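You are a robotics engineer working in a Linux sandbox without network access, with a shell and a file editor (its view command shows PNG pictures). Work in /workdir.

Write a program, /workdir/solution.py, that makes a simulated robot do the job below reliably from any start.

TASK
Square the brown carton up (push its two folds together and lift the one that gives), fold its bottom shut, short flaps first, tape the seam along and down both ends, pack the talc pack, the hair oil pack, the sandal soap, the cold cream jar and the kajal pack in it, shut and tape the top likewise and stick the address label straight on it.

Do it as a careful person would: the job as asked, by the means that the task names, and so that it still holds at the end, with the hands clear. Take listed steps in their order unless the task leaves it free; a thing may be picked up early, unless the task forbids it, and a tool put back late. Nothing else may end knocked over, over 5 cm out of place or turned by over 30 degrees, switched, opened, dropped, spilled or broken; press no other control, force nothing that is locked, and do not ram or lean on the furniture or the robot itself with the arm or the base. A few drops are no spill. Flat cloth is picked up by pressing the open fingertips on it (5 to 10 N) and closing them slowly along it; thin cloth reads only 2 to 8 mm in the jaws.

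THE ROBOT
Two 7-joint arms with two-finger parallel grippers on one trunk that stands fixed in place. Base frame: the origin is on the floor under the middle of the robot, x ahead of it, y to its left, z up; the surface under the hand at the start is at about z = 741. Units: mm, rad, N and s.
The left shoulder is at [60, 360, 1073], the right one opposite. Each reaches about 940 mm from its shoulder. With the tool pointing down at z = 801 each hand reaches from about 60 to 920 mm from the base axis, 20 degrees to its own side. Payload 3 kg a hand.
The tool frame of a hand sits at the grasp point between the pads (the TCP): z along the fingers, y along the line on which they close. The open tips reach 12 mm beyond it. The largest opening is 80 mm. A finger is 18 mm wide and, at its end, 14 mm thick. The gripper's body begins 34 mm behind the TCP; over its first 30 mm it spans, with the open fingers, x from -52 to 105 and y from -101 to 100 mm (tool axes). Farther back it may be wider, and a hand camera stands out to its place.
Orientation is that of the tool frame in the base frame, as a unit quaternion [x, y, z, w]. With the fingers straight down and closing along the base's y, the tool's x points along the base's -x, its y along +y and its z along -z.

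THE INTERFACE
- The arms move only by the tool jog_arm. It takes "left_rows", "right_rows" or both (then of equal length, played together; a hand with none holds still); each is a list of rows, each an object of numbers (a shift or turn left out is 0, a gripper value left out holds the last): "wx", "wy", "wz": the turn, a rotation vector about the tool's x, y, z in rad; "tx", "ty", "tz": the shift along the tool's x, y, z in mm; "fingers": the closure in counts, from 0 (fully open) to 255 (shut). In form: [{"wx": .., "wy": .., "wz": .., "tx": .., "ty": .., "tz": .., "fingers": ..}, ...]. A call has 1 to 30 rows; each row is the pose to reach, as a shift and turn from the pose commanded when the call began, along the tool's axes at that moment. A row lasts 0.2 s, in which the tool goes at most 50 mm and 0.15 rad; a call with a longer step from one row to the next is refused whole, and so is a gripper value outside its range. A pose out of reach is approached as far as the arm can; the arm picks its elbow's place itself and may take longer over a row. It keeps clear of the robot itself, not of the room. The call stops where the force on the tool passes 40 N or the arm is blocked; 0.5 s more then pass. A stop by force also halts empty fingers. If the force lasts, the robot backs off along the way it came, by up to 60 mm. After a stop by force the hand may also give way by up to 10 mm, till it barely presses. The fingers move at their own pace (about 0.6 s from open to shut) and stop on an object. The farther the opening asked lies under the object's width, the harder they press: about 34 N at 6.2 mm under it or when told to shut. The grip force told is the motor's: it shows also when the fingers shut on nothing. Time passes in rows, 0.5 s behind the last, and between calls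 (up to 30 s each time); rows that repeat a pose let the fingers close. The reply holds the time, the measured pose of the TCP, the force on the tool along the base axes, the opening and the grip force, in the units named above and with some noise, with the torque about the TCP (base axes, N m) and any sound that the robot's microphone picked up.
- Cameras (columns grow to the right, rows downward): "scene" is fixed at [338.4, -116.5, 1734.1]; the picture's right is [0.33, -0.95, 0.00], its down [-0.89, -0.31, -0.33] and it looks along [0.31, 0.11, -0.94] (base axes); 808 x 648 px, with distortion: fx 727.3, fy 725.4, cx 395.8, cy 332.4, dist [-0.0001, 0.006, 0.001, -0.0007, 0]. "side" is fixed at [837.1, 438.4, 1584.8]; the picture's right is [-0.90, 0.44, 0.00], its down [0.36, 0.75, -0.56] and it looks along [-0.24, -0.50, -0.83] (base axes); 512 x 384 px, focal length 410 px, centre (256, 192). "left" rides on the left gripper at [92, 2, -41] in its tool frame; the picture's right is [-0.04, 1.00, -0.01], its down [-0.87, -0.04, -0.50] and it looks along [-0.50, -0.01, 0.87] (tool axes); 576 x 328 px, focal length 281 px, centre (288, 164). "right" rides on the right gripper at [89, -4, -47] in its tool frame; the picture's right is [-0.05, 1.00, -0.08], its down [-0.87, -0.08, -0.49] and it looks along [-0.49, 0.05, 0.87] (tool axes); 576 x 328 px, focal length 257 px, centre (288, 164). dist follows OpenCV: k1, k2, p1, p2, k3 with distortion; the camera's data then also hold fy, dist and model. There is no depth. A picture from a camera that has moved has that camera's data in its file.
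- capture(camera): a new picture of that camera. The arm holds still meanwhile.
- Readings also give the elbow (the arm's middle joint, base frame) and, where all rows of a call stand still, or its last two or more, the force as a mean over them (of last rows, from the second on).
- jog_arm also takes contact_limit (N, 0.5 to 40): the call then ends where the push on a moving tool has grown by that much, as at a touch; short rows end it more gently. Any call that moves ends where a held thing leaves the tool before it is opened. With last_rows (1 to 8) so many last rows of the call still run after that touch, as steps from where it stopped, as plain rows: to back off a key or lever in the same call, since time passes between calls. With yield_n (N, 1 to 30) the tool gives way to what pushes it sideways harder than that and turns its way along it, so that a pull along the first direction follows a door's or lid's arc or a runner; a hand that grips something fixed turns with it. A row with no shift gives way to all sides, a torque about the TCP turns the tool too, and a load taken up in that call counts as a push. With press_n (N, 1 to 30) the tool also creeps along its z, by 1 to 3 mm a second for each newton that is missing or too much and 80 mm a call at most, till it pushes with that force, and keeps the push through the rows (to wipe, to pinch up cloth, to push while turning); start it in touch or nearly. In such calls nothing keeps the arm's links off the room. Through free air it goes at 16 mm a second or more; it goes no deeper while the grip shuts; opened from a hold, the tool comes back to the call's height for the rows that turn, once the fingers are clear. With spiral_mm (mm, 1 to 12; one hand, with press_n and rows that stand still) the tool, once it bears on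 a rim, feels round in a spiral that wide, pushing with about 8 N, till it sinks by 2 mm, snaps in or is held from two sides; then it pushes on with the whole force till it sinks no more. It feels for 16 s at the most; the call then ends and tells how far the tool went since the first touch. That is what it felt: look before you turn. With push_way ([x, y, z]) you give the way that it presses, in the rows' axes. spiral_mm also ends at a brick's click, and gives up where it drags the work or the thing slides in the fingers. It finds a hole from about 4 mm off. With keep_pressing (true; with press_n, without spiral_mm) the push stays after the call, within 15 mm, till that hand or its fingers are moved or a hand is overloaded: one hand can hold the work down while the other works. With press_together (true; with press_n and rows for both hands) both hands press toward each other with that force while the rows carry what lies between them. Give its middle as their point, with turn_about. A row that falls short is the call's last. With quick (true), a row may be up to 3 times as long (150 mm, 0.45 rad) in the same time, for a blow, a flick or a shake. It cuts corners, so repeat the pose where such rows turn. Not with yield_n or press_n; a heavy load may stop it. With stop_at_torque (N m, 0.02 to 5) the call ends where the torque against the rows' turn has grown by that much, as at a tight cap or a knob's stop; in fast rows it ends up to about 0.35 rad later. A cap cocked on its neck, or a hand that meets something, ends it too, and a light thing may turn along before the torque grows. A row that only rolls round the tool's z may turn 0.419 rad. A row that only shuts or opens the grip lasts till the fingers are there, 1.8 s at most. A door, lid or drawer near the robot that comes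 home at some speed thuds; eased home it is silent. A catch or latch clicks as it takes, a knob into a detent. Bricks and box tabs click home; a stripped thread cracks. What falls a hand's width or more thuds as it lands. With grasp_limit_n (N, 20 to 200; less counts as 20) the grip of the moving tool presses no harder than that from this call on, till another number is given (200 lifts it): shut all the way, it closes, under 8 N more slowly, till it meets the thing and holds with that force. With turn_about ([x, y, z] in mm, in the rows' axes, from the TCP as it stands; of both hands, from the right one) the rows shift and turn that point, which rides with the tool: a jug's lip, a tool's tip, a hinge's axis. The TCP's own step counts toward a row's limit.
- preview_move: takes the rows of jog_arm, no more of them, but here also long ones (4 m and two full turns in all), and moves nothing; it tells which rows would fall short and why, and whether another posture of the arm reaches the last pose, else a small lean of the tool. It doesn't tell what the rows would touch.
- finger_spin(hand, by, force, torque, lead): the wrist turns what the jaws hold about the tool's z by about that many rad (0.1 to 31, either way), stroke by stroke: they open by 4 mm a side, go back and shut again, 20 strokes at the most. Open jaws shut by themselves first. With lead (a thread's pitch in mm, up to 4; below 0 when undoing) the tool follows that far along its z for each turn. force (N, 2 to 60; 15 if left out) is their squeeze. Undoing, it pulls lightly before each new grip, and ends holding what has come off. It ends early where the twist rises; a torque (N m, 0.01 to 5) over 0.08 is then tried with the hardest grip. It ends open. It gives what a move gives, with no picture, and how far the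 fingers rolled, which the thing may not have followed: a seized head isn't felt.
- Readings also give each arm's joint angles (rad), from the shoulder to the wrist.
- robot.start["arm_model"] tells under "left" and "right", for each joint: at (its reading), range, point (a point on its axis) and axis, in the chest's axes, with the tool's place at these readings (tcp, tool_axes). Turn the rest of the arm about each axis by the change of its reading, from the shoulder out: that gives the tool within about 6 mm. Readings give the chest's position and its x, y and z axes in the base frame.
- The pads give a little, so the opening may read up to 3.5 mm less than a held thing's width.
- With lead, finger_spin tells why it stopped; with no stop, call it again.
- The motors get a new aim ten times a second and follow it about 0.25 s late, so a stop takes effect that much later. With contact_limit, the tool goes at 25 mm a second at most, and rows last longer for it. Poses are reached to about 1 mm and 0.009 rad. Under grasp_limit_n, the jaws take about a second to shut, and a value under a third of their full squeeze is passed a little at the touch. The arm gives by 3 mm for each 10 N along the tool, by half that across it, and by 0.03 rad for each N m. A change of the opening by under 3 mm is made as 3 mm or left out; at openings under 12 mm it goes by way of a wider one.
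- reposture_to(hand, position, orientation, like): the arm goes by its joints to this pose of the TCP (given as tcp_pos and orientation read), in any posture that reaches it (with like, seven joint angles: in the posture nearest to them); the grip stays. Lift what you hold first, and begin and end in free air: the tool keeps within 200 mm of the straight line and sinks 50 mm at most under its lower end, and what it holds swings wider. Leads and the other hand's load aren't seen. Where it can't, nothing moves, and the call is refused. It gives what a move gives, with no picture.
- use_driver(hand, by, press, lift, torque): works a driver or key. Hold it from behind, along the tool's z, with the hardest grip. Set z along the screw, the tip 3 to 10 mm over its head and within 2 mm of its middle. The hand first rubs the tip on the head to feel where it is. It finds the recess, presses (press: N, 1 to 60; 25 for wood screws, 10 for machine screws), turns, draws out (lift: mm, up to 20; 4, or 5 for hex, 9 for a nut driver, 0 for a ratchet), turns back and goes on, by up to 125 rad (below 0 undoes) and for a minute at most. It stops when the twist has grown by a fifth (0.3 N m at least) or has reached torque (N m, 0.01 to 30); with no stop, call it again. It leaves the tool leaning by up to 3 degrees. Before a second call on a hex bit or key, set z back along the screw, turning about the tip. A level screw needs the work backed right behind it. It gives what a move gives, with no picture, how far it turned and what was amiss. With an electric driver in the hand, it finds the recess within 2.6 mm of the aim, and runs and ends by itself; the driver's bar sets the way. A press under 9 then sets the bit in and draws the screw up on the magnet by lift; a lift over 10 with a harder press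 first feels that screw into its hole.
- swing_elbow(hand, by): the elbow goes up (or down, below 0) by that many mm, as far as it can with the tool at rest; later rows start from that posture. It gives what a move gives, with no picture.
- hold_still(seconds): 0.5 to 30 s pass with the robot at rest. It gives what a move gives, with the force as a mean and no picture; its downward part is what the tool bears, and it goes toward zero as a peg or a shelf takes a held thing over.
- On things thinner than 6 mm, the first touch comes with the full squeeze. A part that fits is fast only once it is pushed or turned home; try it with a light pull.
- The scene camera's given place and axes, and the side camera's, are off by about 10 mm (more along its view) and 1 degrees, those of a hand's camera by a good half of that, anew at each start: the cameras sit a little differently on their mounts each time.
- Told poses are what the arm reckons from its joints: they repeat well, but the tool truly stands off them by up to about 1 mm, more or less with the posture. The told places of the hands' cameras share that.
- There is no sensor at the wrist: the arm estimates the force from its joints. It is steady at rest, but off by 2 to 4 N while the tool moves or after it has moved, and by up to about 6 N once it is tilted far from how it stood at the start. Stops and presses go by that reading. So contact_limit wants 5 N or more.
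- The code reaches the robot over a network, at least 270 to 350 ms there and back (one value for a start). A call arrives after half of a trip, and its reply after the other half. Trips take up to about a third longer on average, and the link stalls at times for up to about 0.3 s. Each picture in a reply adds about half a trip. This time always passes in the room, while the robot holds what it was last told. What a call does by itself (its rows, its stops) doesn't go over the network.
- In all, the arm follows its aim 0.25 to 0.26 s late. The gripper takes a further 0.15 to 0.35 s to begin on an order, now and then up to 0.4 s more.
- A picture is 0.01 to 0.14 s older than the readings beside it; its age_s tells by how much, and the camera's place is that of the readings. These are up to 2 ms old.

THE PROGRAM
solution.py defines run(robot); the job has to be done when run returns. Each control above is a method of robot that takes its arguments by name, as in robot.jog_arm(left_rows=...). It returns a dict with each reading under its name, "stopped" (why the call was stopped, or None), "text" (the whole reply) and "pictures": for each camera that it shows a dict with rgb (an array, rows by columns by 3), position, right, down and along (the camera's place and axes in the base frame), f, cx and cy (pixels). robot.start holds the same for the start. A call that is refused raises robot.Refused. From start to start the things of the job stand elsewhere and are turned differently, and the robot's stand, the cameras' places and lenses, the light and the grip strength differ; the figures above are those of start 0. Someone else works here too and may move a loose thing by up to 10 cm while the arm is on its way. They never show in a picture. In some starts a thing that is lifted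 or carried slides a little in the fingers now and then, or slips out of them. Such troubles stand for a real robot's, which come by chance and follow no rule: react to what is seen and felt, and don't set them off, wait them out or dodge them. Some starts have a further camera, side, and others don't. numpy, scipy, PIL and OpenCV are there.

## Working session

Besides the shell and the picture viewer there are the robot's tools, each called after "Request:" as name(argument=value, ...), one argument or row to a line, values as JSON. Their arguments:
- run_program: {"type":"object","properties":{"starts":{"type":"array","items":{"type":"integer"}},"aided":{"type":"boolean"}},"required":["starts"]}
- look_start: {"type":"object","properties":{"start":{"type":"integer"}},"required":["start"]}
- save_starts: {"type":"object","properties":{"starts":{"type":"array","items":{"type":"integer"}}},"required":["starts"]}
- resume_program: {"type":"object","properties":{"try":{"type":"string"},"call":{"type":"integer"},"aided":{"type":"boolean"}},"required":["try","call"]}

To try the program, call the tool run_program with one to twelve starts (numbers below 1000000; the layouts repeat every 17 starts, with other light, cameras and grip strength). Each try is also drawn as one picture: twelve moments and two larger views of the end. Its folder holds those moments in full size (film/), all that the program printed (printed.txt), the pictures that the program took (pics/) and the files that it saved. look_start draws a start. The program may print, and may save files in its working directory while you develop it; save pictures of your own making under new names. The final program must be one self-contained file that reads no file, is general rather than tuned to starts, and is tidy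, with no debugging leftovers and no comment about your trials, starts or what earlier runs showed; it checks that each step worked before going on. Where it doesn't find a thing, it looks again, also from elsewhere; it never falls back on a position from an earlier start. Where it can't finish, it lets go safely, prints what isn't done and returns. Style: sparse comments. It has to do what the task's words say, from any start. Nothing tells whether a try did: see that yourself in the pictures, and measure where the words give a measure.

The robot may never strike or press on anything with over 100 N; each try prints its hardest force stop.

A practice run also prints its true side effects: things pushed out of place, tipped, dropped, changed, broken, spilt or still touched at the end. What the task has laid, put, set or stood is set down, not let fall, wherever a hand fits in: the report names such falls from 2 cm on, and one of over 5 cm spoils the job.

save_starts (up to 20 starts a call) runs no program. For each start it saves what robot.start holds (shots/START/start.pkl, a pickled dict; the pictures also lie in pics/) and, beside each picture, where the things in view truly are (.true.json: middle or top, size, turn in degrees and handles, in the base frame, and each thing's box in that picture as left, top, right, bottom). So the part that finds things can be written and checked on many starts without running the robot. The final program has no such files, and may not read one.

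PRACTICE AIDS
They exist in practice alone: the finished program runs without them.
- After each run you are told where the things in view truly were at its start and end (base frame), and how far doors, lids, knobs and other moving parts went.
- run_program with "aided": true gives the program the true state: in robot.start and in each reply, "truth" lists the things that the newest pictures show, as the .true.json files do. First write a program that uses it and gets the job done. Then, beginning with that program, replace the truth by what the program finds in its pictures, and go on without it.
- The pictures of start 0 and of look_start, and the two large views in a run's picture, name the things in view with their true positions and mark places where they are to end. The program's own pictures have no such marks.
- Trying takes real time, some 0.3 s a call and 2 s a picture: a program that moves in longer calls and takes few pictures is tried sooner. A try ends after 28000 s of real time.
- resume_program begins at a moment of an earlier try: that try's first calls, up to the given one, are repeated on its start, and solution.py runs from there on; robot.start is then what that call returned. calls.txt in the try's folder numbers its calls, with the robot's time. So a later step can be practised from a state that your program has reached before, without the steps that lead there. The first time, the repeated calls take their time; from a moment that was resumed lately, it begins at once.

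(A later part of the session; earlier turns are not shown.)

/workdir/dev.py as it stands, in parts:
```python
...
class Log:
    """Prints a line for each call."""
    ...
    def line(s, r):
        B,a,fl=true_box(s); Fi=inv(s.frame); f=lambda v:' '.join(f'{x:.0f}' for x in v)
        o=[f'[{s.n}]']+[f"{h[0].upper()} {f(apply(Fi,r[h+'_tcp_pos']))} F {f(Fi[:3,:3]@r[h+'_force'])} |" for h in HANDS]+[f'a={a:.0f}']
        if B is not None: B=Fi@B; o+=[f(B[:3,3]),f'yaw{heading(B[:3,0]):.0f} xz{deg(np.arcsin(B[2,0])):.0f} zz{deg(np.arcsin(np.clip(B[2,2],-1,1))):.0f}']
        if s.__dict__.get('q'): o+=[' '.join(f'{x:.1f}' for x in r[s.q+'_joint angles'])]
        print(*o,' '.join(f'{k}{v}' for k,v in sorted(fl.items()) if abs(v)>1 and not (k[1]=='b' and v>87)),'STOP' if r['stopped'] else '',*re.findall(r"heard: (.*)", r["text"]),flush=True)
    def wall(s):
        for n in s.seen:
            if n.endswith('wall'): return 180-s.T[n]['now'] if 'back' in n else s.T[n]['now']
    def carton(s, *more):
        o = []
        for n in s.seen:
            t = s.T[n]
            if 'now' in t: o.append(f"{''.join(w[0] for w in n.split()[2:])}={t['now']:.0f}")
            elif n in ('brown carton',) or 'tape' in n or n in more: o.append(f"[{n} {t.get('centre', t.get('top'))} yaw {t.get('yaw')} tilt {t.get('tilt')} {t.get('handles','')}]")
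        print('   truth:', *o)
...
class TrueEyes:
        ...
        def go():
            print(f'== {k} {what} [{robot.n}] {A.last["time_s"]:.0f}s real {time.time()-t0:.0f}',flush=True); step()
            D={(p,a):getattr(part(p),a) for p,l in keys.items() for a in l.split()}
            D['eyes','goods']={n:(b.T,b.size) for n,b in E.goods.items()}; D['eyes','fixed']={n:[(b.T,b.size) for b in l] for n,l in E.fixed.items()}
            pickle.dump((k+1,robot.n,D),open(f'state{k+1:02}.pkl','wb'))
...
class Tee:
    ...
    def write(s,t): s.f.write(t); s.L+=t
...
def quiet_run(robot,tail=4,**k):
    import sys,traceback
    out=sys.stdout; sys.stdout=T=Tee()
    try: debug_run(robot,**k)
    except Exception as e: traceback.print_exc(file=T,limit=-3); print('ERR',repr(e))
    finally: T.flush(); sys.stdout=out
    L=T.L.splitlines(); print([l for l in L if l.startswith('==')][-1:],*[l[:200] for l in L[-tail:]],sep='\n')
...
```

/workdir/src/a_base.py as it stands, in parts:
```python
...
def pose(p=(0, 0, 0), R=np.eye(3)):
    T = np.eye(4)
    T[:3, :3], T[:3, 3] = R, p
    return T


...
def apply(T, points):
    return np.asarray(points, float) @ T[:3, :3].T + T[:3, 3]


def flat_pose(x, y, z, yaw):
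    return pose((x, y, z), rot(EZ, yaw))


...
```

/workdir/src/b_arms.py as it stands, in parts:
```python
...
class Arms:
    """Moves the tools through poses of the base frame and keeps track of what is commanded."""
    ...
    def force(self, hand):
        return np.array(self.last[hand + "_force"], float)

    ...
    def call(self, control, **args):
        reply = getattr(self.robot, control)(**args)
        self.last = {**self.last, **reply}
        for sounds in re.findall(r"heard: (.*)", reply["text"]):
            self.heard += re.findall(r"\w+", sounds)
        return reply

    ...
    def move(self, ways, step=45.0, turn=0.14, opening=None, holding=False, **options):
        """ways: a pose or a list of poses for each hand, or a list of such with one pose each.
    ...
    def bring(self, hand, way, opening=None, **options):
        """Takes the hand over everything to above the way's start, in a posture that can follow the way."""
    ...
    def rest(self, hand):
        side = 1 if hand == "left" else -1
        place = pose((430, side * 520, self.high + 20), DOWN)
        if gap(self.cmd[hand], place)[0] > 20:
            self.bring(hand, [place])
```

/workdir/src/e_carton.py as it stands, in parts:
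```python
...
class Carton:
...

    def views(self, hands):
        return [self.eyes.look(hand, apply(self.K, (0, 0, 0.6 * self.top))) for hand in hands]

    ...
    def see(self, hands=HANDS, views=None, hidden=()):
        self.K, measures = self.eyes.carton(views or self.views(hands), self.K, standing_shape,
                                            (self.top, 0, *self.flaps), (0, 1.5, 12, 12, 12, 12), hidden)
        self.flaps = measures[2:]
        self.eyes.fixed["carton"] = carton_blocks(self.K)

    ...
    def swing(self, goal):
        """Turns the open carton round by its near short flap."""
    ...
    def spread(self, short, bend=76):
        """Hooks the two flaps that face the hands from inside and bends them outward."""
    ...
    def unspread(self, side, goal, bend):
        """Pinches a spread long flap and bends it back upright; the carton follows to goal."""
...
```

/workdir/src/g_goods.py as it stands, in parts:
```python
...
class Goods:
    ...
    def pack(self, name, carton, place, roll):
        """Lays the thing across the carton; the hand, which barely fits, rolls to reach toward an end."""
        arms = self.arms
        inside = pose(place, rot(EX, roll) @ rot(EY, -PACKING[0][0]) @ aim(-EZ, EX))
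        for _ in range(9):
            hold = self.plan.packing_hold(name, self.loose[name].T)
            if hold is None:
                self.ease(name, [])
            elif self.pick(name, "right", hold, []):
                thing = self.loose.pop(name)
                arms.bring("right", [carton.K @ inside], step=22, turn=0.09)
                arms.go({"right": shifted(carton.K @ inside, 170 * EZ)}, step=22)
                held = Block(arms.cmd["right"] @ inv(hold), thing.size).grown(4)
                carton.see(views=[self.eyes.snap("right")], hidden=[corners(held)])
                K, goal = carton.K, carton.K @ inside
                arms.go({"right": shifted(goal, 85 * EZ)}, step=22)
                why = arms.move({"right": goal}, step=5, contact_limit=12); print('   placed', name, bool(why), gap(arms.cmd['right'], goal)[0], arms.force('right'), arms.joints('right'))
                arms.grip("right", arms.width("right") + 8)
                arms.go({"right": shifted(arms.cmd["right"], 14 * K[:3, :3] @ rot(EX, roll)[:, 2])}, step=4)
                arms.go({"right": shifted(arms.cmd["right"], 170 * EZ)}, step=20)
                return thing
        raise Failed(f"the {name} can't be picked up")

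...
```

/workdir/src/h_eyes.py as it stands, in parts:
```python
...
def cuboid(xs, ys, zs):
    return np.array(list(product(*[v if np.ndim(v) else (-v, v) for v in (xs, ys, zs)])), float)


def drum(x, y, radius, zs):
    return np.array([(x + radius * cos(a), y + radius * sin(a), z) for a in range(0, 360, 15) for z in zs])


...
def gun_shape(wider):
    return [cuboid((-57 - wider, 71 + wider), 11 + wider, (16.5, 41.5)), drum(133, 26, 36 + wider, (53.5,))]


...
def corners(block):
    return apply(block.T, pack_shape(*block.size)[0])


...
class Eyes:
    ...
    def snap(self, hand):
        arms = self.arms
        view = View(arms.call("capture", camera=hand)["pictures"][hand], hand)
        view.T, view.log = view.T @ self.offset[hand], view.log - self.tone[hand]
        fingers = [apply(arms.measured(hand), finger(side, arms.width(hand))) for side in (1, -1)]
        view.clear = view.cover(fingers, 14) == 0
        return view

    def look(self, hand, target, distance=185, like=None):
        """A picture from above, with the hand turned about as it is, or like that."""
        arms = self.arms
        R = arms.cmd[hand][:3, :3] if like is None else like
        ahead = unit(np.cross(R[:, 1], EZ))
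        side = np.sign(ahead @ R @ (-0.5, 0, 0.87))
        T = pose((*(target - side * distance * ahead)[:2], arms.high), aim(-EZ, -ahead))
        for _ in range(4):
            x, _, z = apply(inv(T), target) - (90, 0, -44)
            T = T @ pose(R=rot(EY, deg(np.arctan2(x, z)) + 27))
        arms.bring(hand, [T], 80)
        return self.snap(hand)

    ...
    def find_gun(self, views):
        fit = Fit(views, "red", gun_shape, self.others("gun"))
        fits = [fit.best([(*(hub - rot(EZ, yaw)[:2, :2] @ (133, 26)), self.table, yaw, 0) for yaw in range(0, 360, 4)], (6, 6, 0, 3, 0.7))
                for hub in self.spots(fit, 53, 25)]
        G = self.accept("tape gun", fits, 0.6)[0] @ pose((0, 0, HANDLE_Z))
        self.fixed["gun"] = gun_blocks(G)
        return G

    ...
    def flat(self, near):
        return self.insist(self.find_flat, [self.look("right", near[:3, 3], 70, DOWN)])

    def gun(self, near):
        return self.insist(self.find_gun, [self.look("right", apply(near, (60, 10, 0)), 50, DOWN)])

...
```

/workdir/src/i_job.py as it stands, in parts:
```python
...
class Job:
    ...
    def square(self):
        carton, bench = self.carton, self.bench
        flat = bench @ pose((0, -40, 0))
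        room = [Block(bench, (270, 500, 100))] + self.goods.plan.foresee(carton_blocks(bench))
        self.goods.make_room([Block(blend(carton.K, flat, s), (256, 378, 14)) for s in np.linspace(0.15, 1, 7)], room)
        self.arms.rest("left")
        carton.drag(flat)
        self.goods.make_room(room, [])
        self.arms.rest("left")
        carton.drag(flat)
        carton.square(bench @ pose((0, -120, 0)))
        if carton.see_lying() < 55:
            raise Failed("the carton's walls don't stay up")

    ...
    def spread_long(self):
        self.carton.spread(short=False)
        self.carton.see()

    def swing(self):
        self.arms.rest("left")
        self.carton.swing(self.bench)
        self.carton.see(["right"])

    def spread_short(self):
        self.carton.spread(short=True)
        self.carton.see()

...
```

View /workdir/v/a.png

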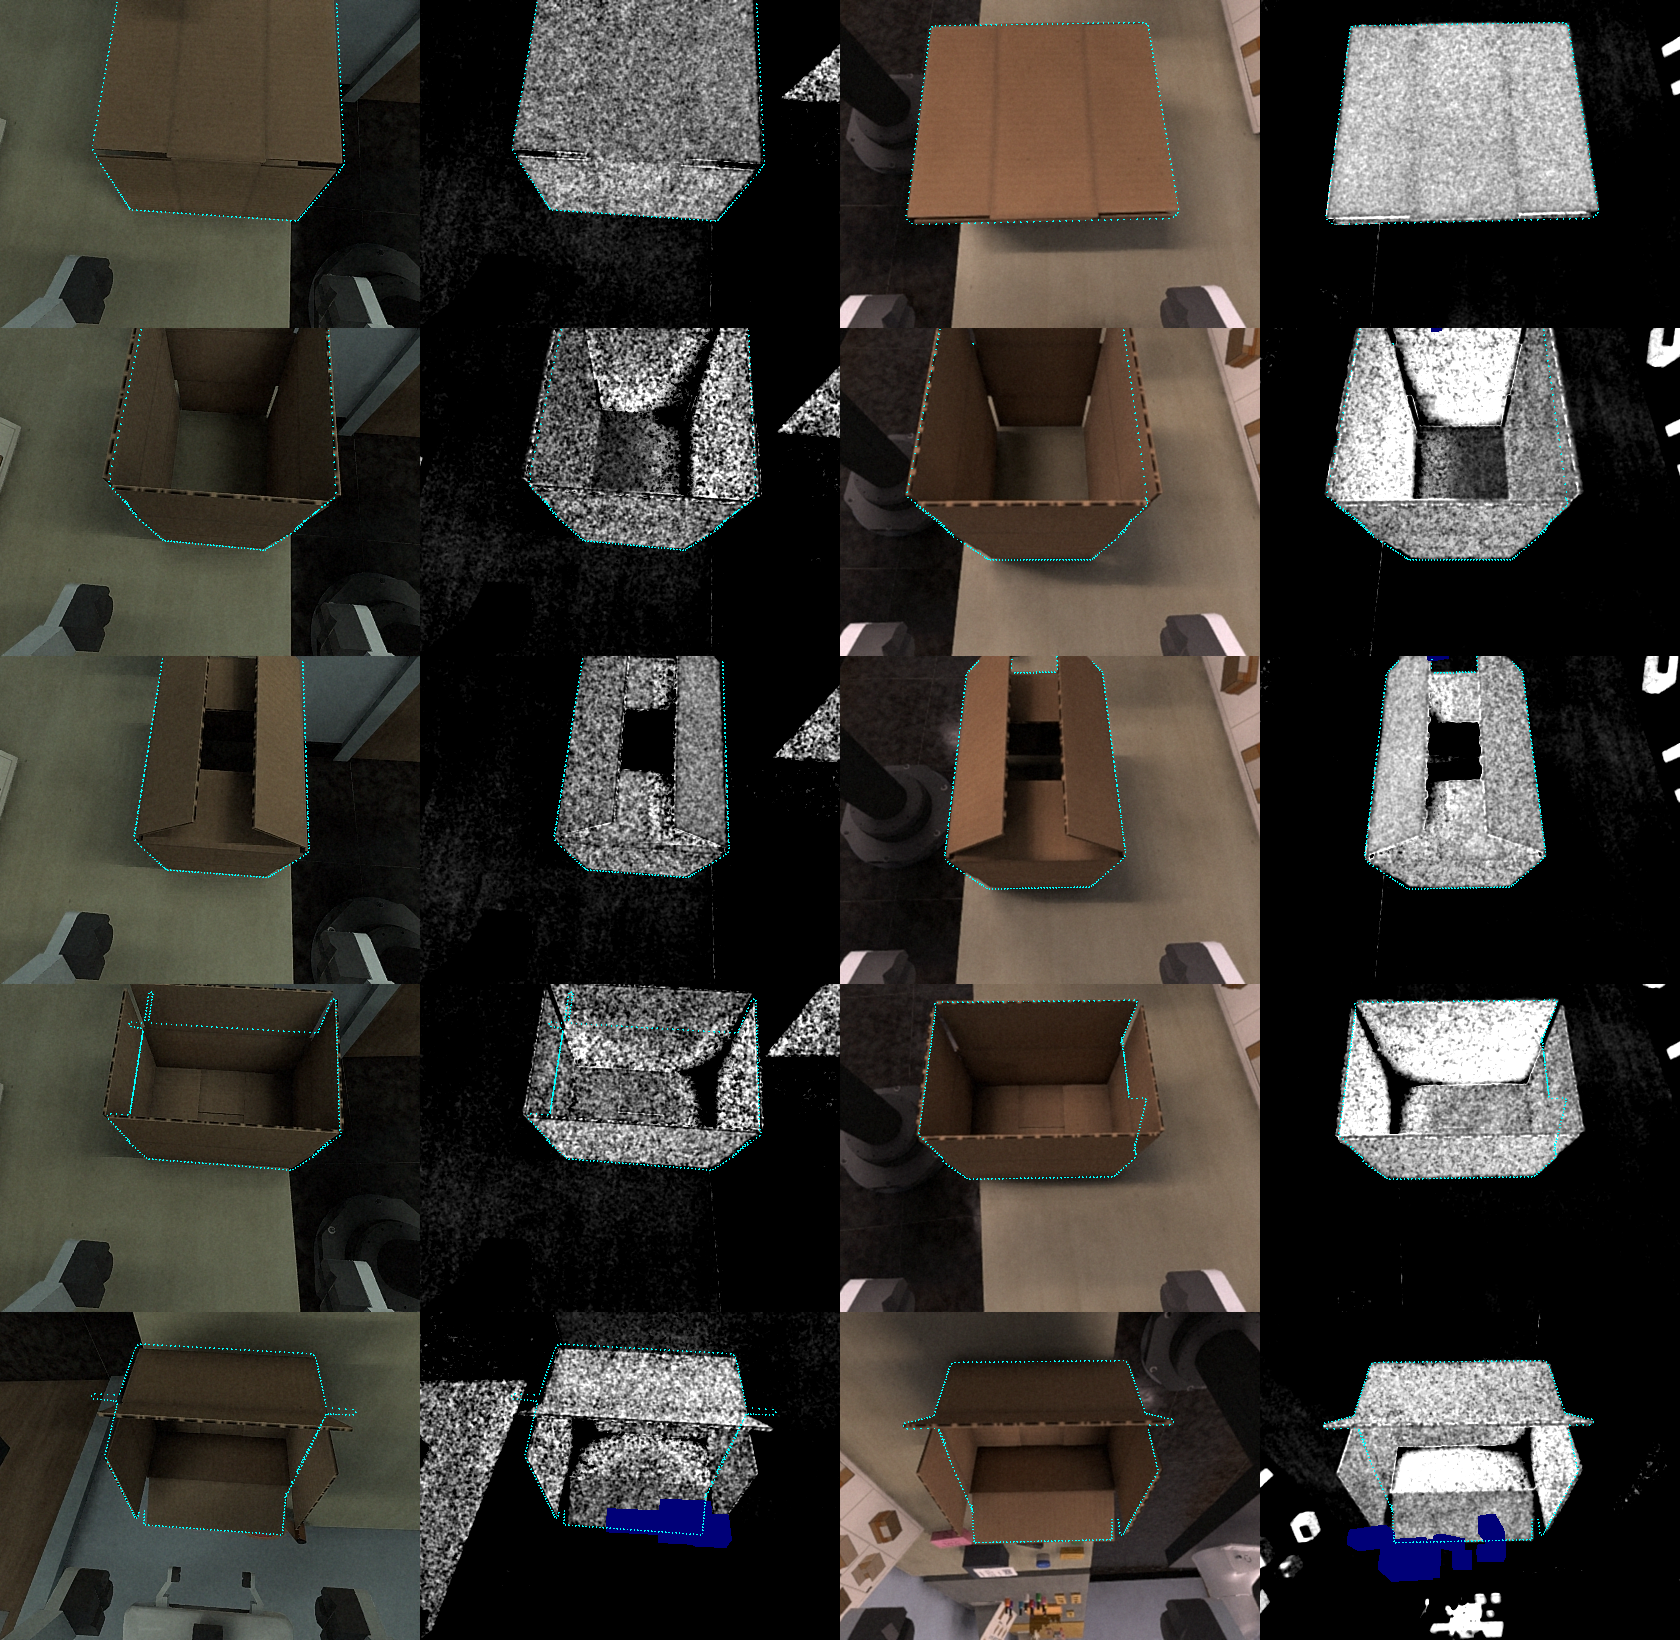

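```bash
cd /workdir && python - <<'E'
s=open('/workdir/src/h_eyes.py').read()
a=s.index("        T = pose((*(target - side"); b=s.index("        arms.bring(hand, [T], 80)")
s=s[:a]+'''        shoulder = arms.chain[hand].shoulder[:2]
        out = (target - side * distance * ahead)[:2] - shoulder
        T = pose((*(shoulder + out * min(1, 660 / np.linalg.norm(out))), arms.high + 30), aim(-EZ, -ahead))
        for _ in range(4):
            x, y, z = apply(inv(T), target) - (90, 0, -44)
            T = T @ pose(R=rot(EY, deg(np.arctan2(x, z)) + 30) @ rot(EX, -0.2 * deg(np.arctan2(y, z))))
'''+s[b:]
s=s.replace("cuboid((-57 - wider, 71 + wider), 11 + wider, (16.5, 41.5)), drum(133, 26, 36 + wider, (53.5,))","cuboid((-60 - wider, 68 + wider), 11 + wider, (16.5, 41.5)), drum(130, 26, 36 + wider, (53.5,))").replace("@ (133, 26)","@ (130, 26)")
open('/workdir/src/h_eyes.py','w').write(s)
s=open('/workdir/src/e_carton.py').read()
a=s.index("    def views(self"); b=s.index("        self.flaps = measures[2:]")
s=s[:a]+'''    def views(self, hands, camera):
        """From the hands' own sides, with their cameras above or below."""
        likes = {hand: rot(EZ, 8) @ aim((0, -s, -1), camera) for hand, s in SIDES}
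        return [self.eyes.look(hand, apply(self.K, (0, 0, 0.8 * self.top)), 190, likes[hand]) for hand in hands]

    def see_lying(self):
        self.K, (angle,) = self.eyes.carton(self.views(HANDS, EZ), self.K, lying_shape, [76], [12])
        return angle

    def see(self, hands=HANDS, camera=EZ):
        self.locate(self.views(hands, camera))

    def locate(self, views, hidden=()):
        self.K, measures = self.eyes.carton(views, self.K, standing_shape, (self.top, 0, *self.flaps), (0, 1.5, 12, 12, 12, 12), hidden)
'''+s[b:]
open('/workdir/src/e_carton.py','w').write(s)
s=open('/workdir/src/g_goods.py').read()
s=s.replace('''carton.see(views=[self.eyes.snap("right")], hidden=[corners(held)])''','''carton.locate([self.eyes.snap("right")], [corners(held)])''')
open('/workdir/src/g_goods.py','w').write(s)
s=open('/workdir/src/h_eyes.py').read()
s=s.replace('''    def look(self, hand, target, distance=185, like=None):
        """A picture from above, with the hand turned about as it is, or like that."""
        arms = self.arms
        R = arms.cmd[hand][:3, :3] if like is None else like
''','''    def look(self, hand, target, distance, R=DOWN):
        """A picture from above and that far off, with the hand tilted from R about its y."""
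        arms = self.arms
''').replace(", 70, DOWN)",", 70)").replace(", 50, DOWN)",", 50)")
open('/workdir/src/h_eyes.py','w').write(s)
s=open('/workdir/src/i_job.py').read()
s=s.replace('''        self.arms.rest("left")
        carton.see(["right"])
        if min(carton.flaps[::2]) < 75''','''        carton.see(camera=-EZ)
        if min(carton.flaps[::2]) < 75''')
s=s.replace('''        self.carton.spread(short=False)
        self.carton.see()''','''        self.carton.spread(short=False)
        self.carton.see(camera=-EZ)''').replace('''        self.carton.spread(short=True)
        self.carton.see()''','''        self.carton.spread(short=True)
        self.carton.see(camera=-EZ)''').replace('''        self.carton.swing(self.bench)
        self.carton.see(["right"])''','''        self.carton.swing(self.bench)
        self.carton.see(camera=-EZ)''')
s=s.replace('''            self.carton.see(["right"])
            self.carton.unspread(side, self.bench, bend)
        self.carton.see(["right"])''','''            self.carton.see(["right"], -EZ)
            self.carton.unspread(side, self.bench, bend)
        self.carton.see()''')
open('/workdir/src/i_job.py','w').write(s)
E
cat > solution.py <<'E'
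import sys; sys.path.insert(0,'/workdir')
from dev import *
def prep(J,r): r.trace=(64,90); r.frame=J.bench@pose((0,-40,0))
def run(robot): quiet_run(robot,1,state='/workdir/runs/074_start113/state02.pkl',last=2,prep=prep)
E
sed -i "s/f=lambda v:' '.join(f'{x:.0f}' for x in v)/f=lambda v:' '.join(f'{x:.1f}' for x in v)/" dev.py
```

```text
(no output)
```

Request:
resume_program(
  try="074_start113",
  call=43,
  aided=true,
)

```text
start 113: the program ran to its end; ended at 178 s after 42 calls; force stops 0; side effects: none; picture: runs/075_start113/film.png
truly, at the start (base frame, mm): brown carton middle [766.0, -186.0, 735.0], turned -102.0 degrees; talc pack middle [652.0, 193.0, 749.0], turned -105.0 degrees; brown carton inside top [724.0, -178.0, 812.0], turned -102.0 degrees; hair oil pack middle [638.0, 47.0, 752.0], turned -121.0 degrees; sandal soap middle [746.0, 90.0, 748.0], turned -70.0 degrees; cold cream jar middle [760.0, 238.0, 751.0], turned 52.0 degrees; kajal pack middle [826.0, 2.0, 744.0], turned -104.0 degrees; address label middle [865.0, 155.0, 809.0], turned -71.0 degrees; brown carton back bottom flap middle [650.0, -315.0, 745.0], turned to 0.0 degrees (shut 90.0, open 0.0); brown carton right bottom flap middle [647.0, -351.0, 738.0], turned to -0.0 degrees (shut 90.0, open 0.0); brown carton front bottom flap middle [681.0, -169.0, 735.0], turned to 0.0 degrees (shut 90.0, open 0.0); brown carton left bottom flap middle [692.0, -135.0, 742.0], turned to 0.0 degrees (shut 90.0, open 0.0); brown carton back wall middle [735.0, -333.0, 745.0], turned to 178.0 degrees (shut 90.0, open 0.0); brown carton left wall middle [773.0, -152.0, 742.0], turned to 2.0 degrees (shut 90.0, open 0.0); brown carton back top flap middle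 [819.0, -351.0, 745.0], turned to 0.0 degrees (shut 90.0, open 0.0)
truly, at the end (base frame, mm): brown carton middle [667.0, -328.0, 735.0], turned -81.0 degrees; talc pack middle [652.0, 193.0, 749.0], turned -105.0 degrees; brown carton inside top [625.0, -334.0, 812.0], turned -81.0 degrees; hair oil pack middle [638.0, 47.0, 752.0], turned -121.0 degrees; sandal soap middle [746.0, 90.0, 748.0], turned -70.0 degrees; cold cream jar middle [760.0, 238.0, 751.0], turned 52.0 degrees; kajal pack middle [826.0, 2.0, 744.0], turned -104.0 degrees; address label middle [865.0, 155.0, 809.0], turned -71.0 degrees; brown carton back wall middle [673.0, -370.0, 883.0], turned to 106.4 degrees (shut 90.0, open 0.0); brown carton back bottom flap middle [588.0, -383.0, 883.0], turned to 0.0 degrees (shut 90.0, open 0.0); brown carton back top flap middle [758.0, -357.0, 883.0], turned to 0.0 degrees (shut 90.0, open 0.0); brown carton right wall middle [686.0, -460.0, 809.0], turned to 73.6 degrees (shut 90.0, open 0.0); brown carton right bottom flap middle [605.0, -472.0, 809.0], turned to -0.0 degrees (shut 90.0, open 0.0); brown carton right top flap middle [768.0, -447.0, 809.0], turned to -0.0 degrees (shut 90.0, open 0.0); brown carton left bottom flap middle [572.0, -251.0, 810.0], turned to -0.0 degrees (shut 90.0, open 0.0); brown carton left wall middle [653.0, -238.0, 810.0], turned to 73.6 degrees (shut 90.0, open 0.0)
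truly, parts that move: brown carton back bottom flap turns from 90 (shut) to 0 (open) degrees: 0 at the start, 0 to 0 on the way, 0 at the end; brown carton right bottom flap turns from 90 (shut) to 0 (open) degrees: -0 at the start, -0 to -0 on the way, -0 at the end; brown carton front bottom flap turns from 90 (shut) to 0 (open) degrees: 0 at the start, 0 to 0.2 on the way, 0.2 at the end; brown carton left bottom flap turns from 90 (shut) to 0 (open) degrees: 0 at the start, 0 to 0 on the way, -0 at the end; brown carton back wall turns from 90 (shut) to 0 (open) degrees: 178 at the start, 47.8 to 178 on the way, 106.4 at the end; brown carton left wall turns from 90 (shut) to 0 (open) degrees: 2 at the start, 2 to 132.2 on the way, 73.6 at the end; brown carton back top flap turns from 90 (shut) to 0 (open) degrees: 0 at the start, 0 to 0 on the way, 0 at the end; brown carton left top flap turns from 90 (shut) to 0 (open) degrees: 0 at the start, 0 to 0 on the way, -0 at the end
['== 2 square the carton up [43] 85s real 0']
END 177.6 70
```

```bash
cd /workdir && grep '^\[\|see' runs/075_start113/log.txt | cut -c1-150 | head -20; sed -n 63,82p runs/074_start113/calls.txt | tr '\n' ';'; echo; sed -n 64,86p runs/074_start104/calls.txt | tr '\n' ';'; cat runs/044*/solution.py | head -50; cut -c1-150 runs/044*/printed.txt | head -40
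```

```text
   [46] see flat carton 750 -260 -12 [0] q99 e(0.3 -1.0 0.1) dz0.4
   [53] see flat carton 674 -314 2 [0] q96 e(-0.4 -0.4 -0.6) dz0.4
   [60] see flat carton 667 -318 6 [0] q93 e(-0.4 -0.5 -0.2) dz0.4
   [62] see flat carton 666 -318 6 [0] q93 e(-0.4 -0.5 -0.2) dz0.4
[64] L -14.2 232.0 315.1 F -0.7 0.3 -0.2 | R -36.3 -157.9 310.2 F -1.9 0.2 -0.6 | a=2 1.0 1.7 5.8 yaw88 xz-0 zz0  
[65] L 8.8 207.0 35.6 F 0.3 1.4 -1.6 | R -7.1 -169.4 40.4 F -1.0 0.0 -0.8 | a=2 1.1 1.8 5.8 yaw88 xz-0 zz0  
[66] L 9.3 206.9 21.5 F -0.2 1.4 -0.8 | R -7.1 -169.6 26.4 F -1.0 0.3 -1.0 | a=2 1.1 1.8 5.8 yaw88 xz-0 zz0  
[67] L 9.1 206.7 12.2 F -0.6 -0.5 -0.6 | R -7.0 -169.6 26.6 F -1.0 0.5 -0.9 | a=2 1.1 1.8 5.8 yaw88 xz-0 zz0  STOP
[68] L 9.1 206.8 13.6 F -0.9 -0.6 -0.2 | R -7.0 -169.6 26.6 F -1.1 0.5 -1.1 | a=2 1.1 1.8 5.8 yaw88 xz-0 zz0  
[69] L 9.1 207.0 14.2 F -0.7 -0.8 -0.3 | R -7.2 -169.5 21.5 F -1.1 -0.2 -0.4 | a=2 1.1 1.8 5.8 yaw88 xz-0 zz0  STOP
[70] L 9.2 206.8 14.2 F -0.8 -0.9 -0.3 | R -7.3 -169.5 22.5 F -0.7 -0.8 -1.3 | a=2 1.1 1.8 5.8 yaw88 xz-0 zz0  
[71] L 10.1 194.5 12.5 F -1.3 15.1 1.4 | R -5.2 -156.7 27.1 F -2.5 -15.5 -0.8 | a=2 0.9 0.7 6.6 yaw88 xz-0 zz0  
[72] L 11.4 194.4 12.2 F -1.3 16.3 1.4 | R -4.0 -143.9 83.7 F -1.7 -13.1 2.9 | a=25 2.5 6.8 35.2 yaw88 xz-0 zz-0  
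[73] L 1.6 122.4 14.1 F 0.7 9.9 2.2 | R 1.2 -96.0 171.7 F -3.3 -3.5 7.3 | a=95 0.7 -17.0 81.3 yaw90 xz2 zz0  
[74] L 1.1 121.8 14.0 F 1.2 7.6 1.5 | R 1.4 -90.3 170.7 F -3.6 -2.9 5.6 | a=100 0.7 -17.5 80.8 yaw91 xz2 zz0  
[75] L -0.5 314.0 297.2 F 0.4 0.5 0.1 | R 1.2 -88.4 170.4 F -3.8 0.5 4.9 | a=99 -0.2 -16.2 76.9 yaw91 xz-0 zz0  
[76] L -0.3 313.8 297.0 F 0.7 0.7 0.0 | R -0.0 8.2 135.7 F -2.3 0.0 -0.6 | a=132 -0.7 41.9 58.5 yaw90 xz0 zz0  
[77] L -0.3 314.0 297.0 F 1.1 1.6 -0.6 | R 0.7 -102.2 171.3 F -2.0 -0.1 2.9 | a=87 -0.1 -12.1 77.8 yaw91 xz-0 zz0  
[78] L -0.3 313.7 297.0 F 1.4 1.0 -0.7 | R 0.3 -163.6 206.0 F -1.8 -1.5 -1.3 | a=74 0.1 -29.7 74.8 yaw91 xz0 zz-0  
[79] L -2.8 315.3 314.1 F -0.2 0.5 -0.6 | R 0.6 -163.5 205.7 F -1.5 -1.3 -1.6 | a=74 0.1 -29.7 74.8 yaw91 xz0 zz-0  
63 120.3 s jog_arm;64 121.9 s jog_arm;65 124.5 s jog_arm;66 125.9 s jog_arm;67 129.2 s jog_arm;68 130.2 s jog_arm;69 132.9 s jog_arm;70 133.9 s jog_arm;71 136.9 s jog_arm;72 143.8 s jog_arm;73 150.3 s jog_arm;74 153.1 s jog_arm;75 159.5 s jog_arm;76 165.6 s jog_arm;77 168.4 s jog_arm;78 174.8 s jog_arm;79 180.8 s jog_arm;80 183.6 s jog_arm;81 190.0 s jog_arm;82 196.0 s jog_arm;
64 129.3 s jog_arm;65 131.7 s jog_arm;66 135.1 s jog_arm;67 136.5 s jog_arm;68 139.9 s jog_arm;69 140.9 s jog_arm;70 143.6 s jog_arm;71 144.6 s jog_arm;72 147.4 s jog_arm;73 153.8 s jog_arm;74 159.9 s jog_arm;75 162.7 s jog_arm;76 169.1 s jog_arm;77 175.1 s jog_arm;78 177.9 s jog_arm;79 184.3 s jog_arm;80 191.2 s jog_arm;81 192.2 s jog_arm;82 194.8 s jog_arm;83 198.9 s jog_arm;84 203.4 s jog_arm;85 206.6 s jog_arm;86 207.6 s jog_arm;import sys; sys.path.insert(0,'/workdir')
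from dev import *
def run(robot):
    robot = Log(robot, 2); A = Arms(robot)
    F=flat_pose(674.1,-329.4,733,7)
    left=lambda y,z,lean=4: F @ pose((0, y, z), rot(EX, -lean) @ aim(-EZ, EY)) @ pose((9, 0, -12))
    right=lambda y,z,lean=14: F @ pose((0, y, z), rot(EX, lean) @ DOWN) @ pose((0, 30, -12))
    A.go({'left':left(197,5),'right':right(-197,5)},step=2)
    for h,f,y in (('left',left,197),('right',right,-197)):
        for k in range(2):
            f0=A.force(h)
            A.move({h:f(y,-6)},step=1,contact_limit=6)
            print(h,'touch',A.measured(h)[2,3]-f(y,0)[2,3],A.force(h)-f0)
            A.go({h:f(y,4)},step=2)
    for zl in (2.5,1,4):
      for zr in (5,6.5,7.5,8.5,9.5):
        A.go({'left':left(190,zl),'right':right(-190,zr)},step=2)
        o=[]
        for d,up in ((2,0),(3,2),(4,4),(5,4),(6,4),(8,4),(10,4),(12,4),(14,4)):
            if A.move({'left':left(185-d,zl),'right':right(-185+d,zr+up)},step=1.5): break
            o.append(f"{A.force('left')[1]:.0f}N:{robot.wall():.1f}")
            if robot.wall()>2.8 or A.force('left')[1]>31: break
        print(zl,zr,*o[-3:])
        A.go({'left':left(183,zl),'right':right(-183,zr)},step=2)
        A.go({'left':left(190,zl),'right':right(-190,zr)},step=2)
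left touch 2.057039660579221 [-0.2  1.2 -0.3]
left touch 2.057039660579221 [0.1 0.7 0. ]
right touch 3.9987944166979332 [-0.7  0.7  0.3]
right touch 3.8987944166979105 [ 1.1  0.1 -0.5]
2.5 5 20N:2.0 23N:2.0 25N:2.0
2.5 6.5 17N:2.0 19N:2.0 24N:4.4
2.5 7.5 9N:2.0 10N:2.1 12N:3.1
2.5 8.5 7N:2.0 8N:2.0 10N:3.7
2.5 9.5 9N:2.0 11N:2.0 12N:3.7
1 5 21N:2.0 25N:2.0 29N:2.0
1 6.5 15N:2.0 18N:2.0 20N:4.3
1 7.5 8N:2.0 10N:2.0 13N:3.7
1 8.5 9N:2.0 10N:2.1 11N:3.7
1 9.5 9N:2.0 12N:2.1 17N:3.9
4 5 18N:2.0 22N:2.0 24N:2.0
4 6.5 11N:2.0 12N:2.0 16N:4.3
4 7.5 8N:2.0 9N:2.0 12N:3.9
4 8.5 7N:2.0 9N:2.0 11N:4.0
4 9.5 10N:2.0 11N:2.0 15N:4.0
```

```bash
cd /workdir && cat > solution.py <<'E'
import sys; sys.path.insert(0,'/workdir')
from dev import *
def run(robot):
    robot = Log(robot, 2); A = Arms(robot)
    F=flat_pose(667.1,-317.4,734,7)
    left=lambda y,z,lean=4: F @ pose((0, y, z), rot(EX, -lean) @ aim(-EZ, EY)) @ pose((9, 0, -12))
    right=lambda y,z,lean=14: F @ pose((0, y, z), rot(EX, lean) @ DOWN) @ pose((0, 30, -12))
    print('touch', 746.7-left(196,0)[2,3], 755.7-right(-196,0)[2,3])
    A.call('capture',camera='scene')
    for zl in (1.4,0,3):
      for zr in (5,6,7,8,9):
        A.go({'left':left(190,zl),'right':right(-190,zr)},step=2)
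        o=[]
        for d,up in ((2,0),(4,0),(6,0),(8,0),(8,2),(8,4),(10,4),(12,4)):
            if A.move({'left':left(185-d,zl),'right':right(-185+d,zr+up)},step=1.5): break
            o.append(f"{A.force('left')[1]:.0f}N:{robot.wall():.1f}")
            if robot.wall()>2.8 or A.force('left')[1]>31: break
        print(zl,zr,*o)
        A.go({'left':left(183,zl),'right':right(-183,zr)},step=2)
        A.go({'left':left(190,zl),'right':right(-190,zr)},step=2)
E
```

```text
(no output)
```

Request:
resume_program(
  try="074_start113",
  call=70,
  aided=true,
)

```text
start 113: the program ran to its end; ended at 340 s after 152 calls; force stops 0; side effects: the hand isn't clear of parcel; picture: runs/076_start113/film.png
truly, at the start (base frame, mm): brown carton middle [766.0, -186.0, 735.0], turned -102.0 degrees; talc pack middle [652.0, 193.0, 749.0], turned -105.0 degrees; brown carton inside top [724.0, -178.0, 812.0], turned -102.0 degrees; hair oil pack middle [638.0, 47.0, 752.0], turned -121.0 degrees; sandal soap middle [746.0, 90.0, 748.0], turned -70.0 degrees; cold cream jar middle [760.0, 238.0, 751.0], turned 52.0 degrees; kajal pack middle [826.0, 2.0, 744.0], turned -104.0 degrees; address label middle [865.0, 155.0, 809.0], turned -71.0 degrees; brown carton back bottom flap middle [650.0, -315.0, 745.0], turned to 0.0 degrees (shut 90.0, open 0.0); brown carton right bottom flap middle [647.0, -351.0, 738.0], turned to -0.0 degrees (shut 90.0, open 0.0); brown carton front bottom flap middle [681.0, -169.0, 735.0], turned to 0.0 degrees (shut 90.0, open 0.0); brown carton left bottom flap middle [692.0, -135.0, 742.0], turned to 0.0 degrees (shut 90.0, open 0.0); brown carton back wall middle [735.0, -333.0, 745.0], turned to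 178.0 degrees (shut 90.0, open 0.0); brown carton left wall middle [773.0, -152.0, 742.0], turned to 2.0 degrees (shut 90.0, open 0.0); brown carton back top flap middle [819.0, -351.0, 745.0], turned to 0.0 degrees (shut 90.0, open 0.0)
truly, at the end (base frame, mm): talc pack middle [652.0, 193.0, 749.0], turned -105.0 degrees; brown carton inside top [614.0, -249.0, 812.0], turned -83.0 degrees; hair oil pack middle [638.0, 47.0, 752.0], turned -121.0 degrees; sandal soap middle [746.0, 90.0, 748.0], turned -70.0 degrees; cold cream jar middle [760.0, 238.0, 751.0], turned 52.0 degrees; kajal pack middle [826.0, 2.0, 744.0], turned -104.0 degrees; address label middle [865.0, 155.0, 809.0], turned -71.0 degrees; brown carton back wall middle [675.0, -393.0, 745.0], turned to 178.0 degrees (shut 90.0, open 0.0); brown carton left wall middle [652.0, -209.0, 742.0], turned to 2.0 degrees (shut 90.0, open 0.0); brown carton right bottom flap middle [598.0, -438.0, 738.0], turned to -0.0 degrees (shut 90.0, open 0.0); brown carton left top flap middle [734.0, -199.0, 742.0], turned to 0.0 degrees (shut 90.0, open 0.0); brown carton back top flap middle [761.0, -382.0, 745.0], turned to 0.0 degrees (shut 90.0, open 0.0); brown carton left bottom flap middle [570.0, -220.0, 742.0], turned to 0.0 degrees (shut 90.0, open 0.0); brown carton back bottom flap middle [590.0, -404.0, 745.0], turned to 0.0 degrees (shut 90.0, open 0.0); brown carton front top flap middle [742.0, -233.0, 735.0], turned to 0.0 degrees (shut 90.0, open 0.0); brown carton front bottom flap middle [571.0, -255.0, 736.0], turned to 0.1 degrees (shut 90.0, open 0.0)
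truly, parts that move: brown carton back bottom flap turns from 90 (shut) to 0 (open) degrees: 0 at the start, 0 to 0 on the way, 0 at the end; brown carton right bottom flap turns from 90 (shut) to 0 (open) degrees: -0 at the start, -0 to -0 on the way, -0 at the end; brown carton front bottom flap turns from 90 (shut) to 0 (open) degrees: 0 at the start, 0 to 0.1 on the way, 0.1 at the end; brown carton left bottom flap turns from 90 (shut) to 0 (open) degrees: 0 at the start, 0 to 0 on the way, 0 at the end; brown carton back wall turns from 90 (shut) to 0 (open) degrees: 178 at the start, 175.9 to 178 on the way, 178 at the end; brown carton left wall turns from 90 (shut) to 0 (open) degrees: 2 at the start, 2 to 4.1 on the way, 2 at the end; brown carton back top flap turns from 90 (shut) to 0 (open) degrees: 0 at the start, 0 to 0 on the way, 0 at the end; brown carton front top flap turns from 90 (shut) to 0 (open) degrees: 0 at the start, 0 to 0 on the way, 0 at the end
touch 1.3570396605792894 2.7987944166980014
1.4 5 6N:2.0 8N:2.0 12N:2.0 16N:2.0 16N:2.0 15N:2.0 19N:2.0 23N:2.0
1.4 6 4N:2.0 9N:2.0 12N:2.0 16N:2.0 15N:2.0 15N:2.0 19N:2.0 24N:4.1
1.4 7 4N:2.0 8N:2.0 13N:2.0 16N:2.1 16N:2.7 15N:3.6
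1.4 8 3N:2.0 6N:2.0 10N:2.2 15N:2.2 15N:3.1
1.4 9 4N:2.0 7N:2.0 11N:2.2 14N:2.5 15N:3.2
0 5 5N:2.0 9N:2.0 12N:2.0 16N:2.0 16N:2.0 16N:2.0 20N:2.0 23N:2.0
0 6 3N:2.0 7N:2.0 10N:2.0 14N:2.0 14N:2.0 14N:2.0 19N:2.0 22N:2.0
0 7 4N:2.0 6N:2.0 11N:2.0 14N:2.0 14N:2.0 14N:2.0 18N:2.0 22N:4.1
0 8 4N:2.0 7N:2.0 11N:2.0 15N:2.0 15N:2.8
0 9 4N:2.0 7N:2.0 11N:2.0 15N:2.2 15N:2.8
3 5 3N:2.0 6N:2.0 9N:2.0 13N:2.0 13N:2.0 13N:2.0 17N:2.0 21N:2.0
3 6 3N:2.0 6N:2.0 10N:2.0 14N:2.0 14N:2.0 14N:2.0 17N:2.0 21N:2.0
3 7 4N:2.0 8N:2.0 9N:2.0 14N:2.0 14N:2.0 14N:2.1 17N:2.1 22N:2.1
3 8 2N:2.0 6N:2.0 9N:2.0 13N:2.0 13N:2.1 13N:2.1 17N:2.1 21N:2.1
3 9 2N:2.0 6N:2.0 9N:2.0 12N:2.0 12N:2.1 12N:2.1 17N:2.1 22N:4.1
```

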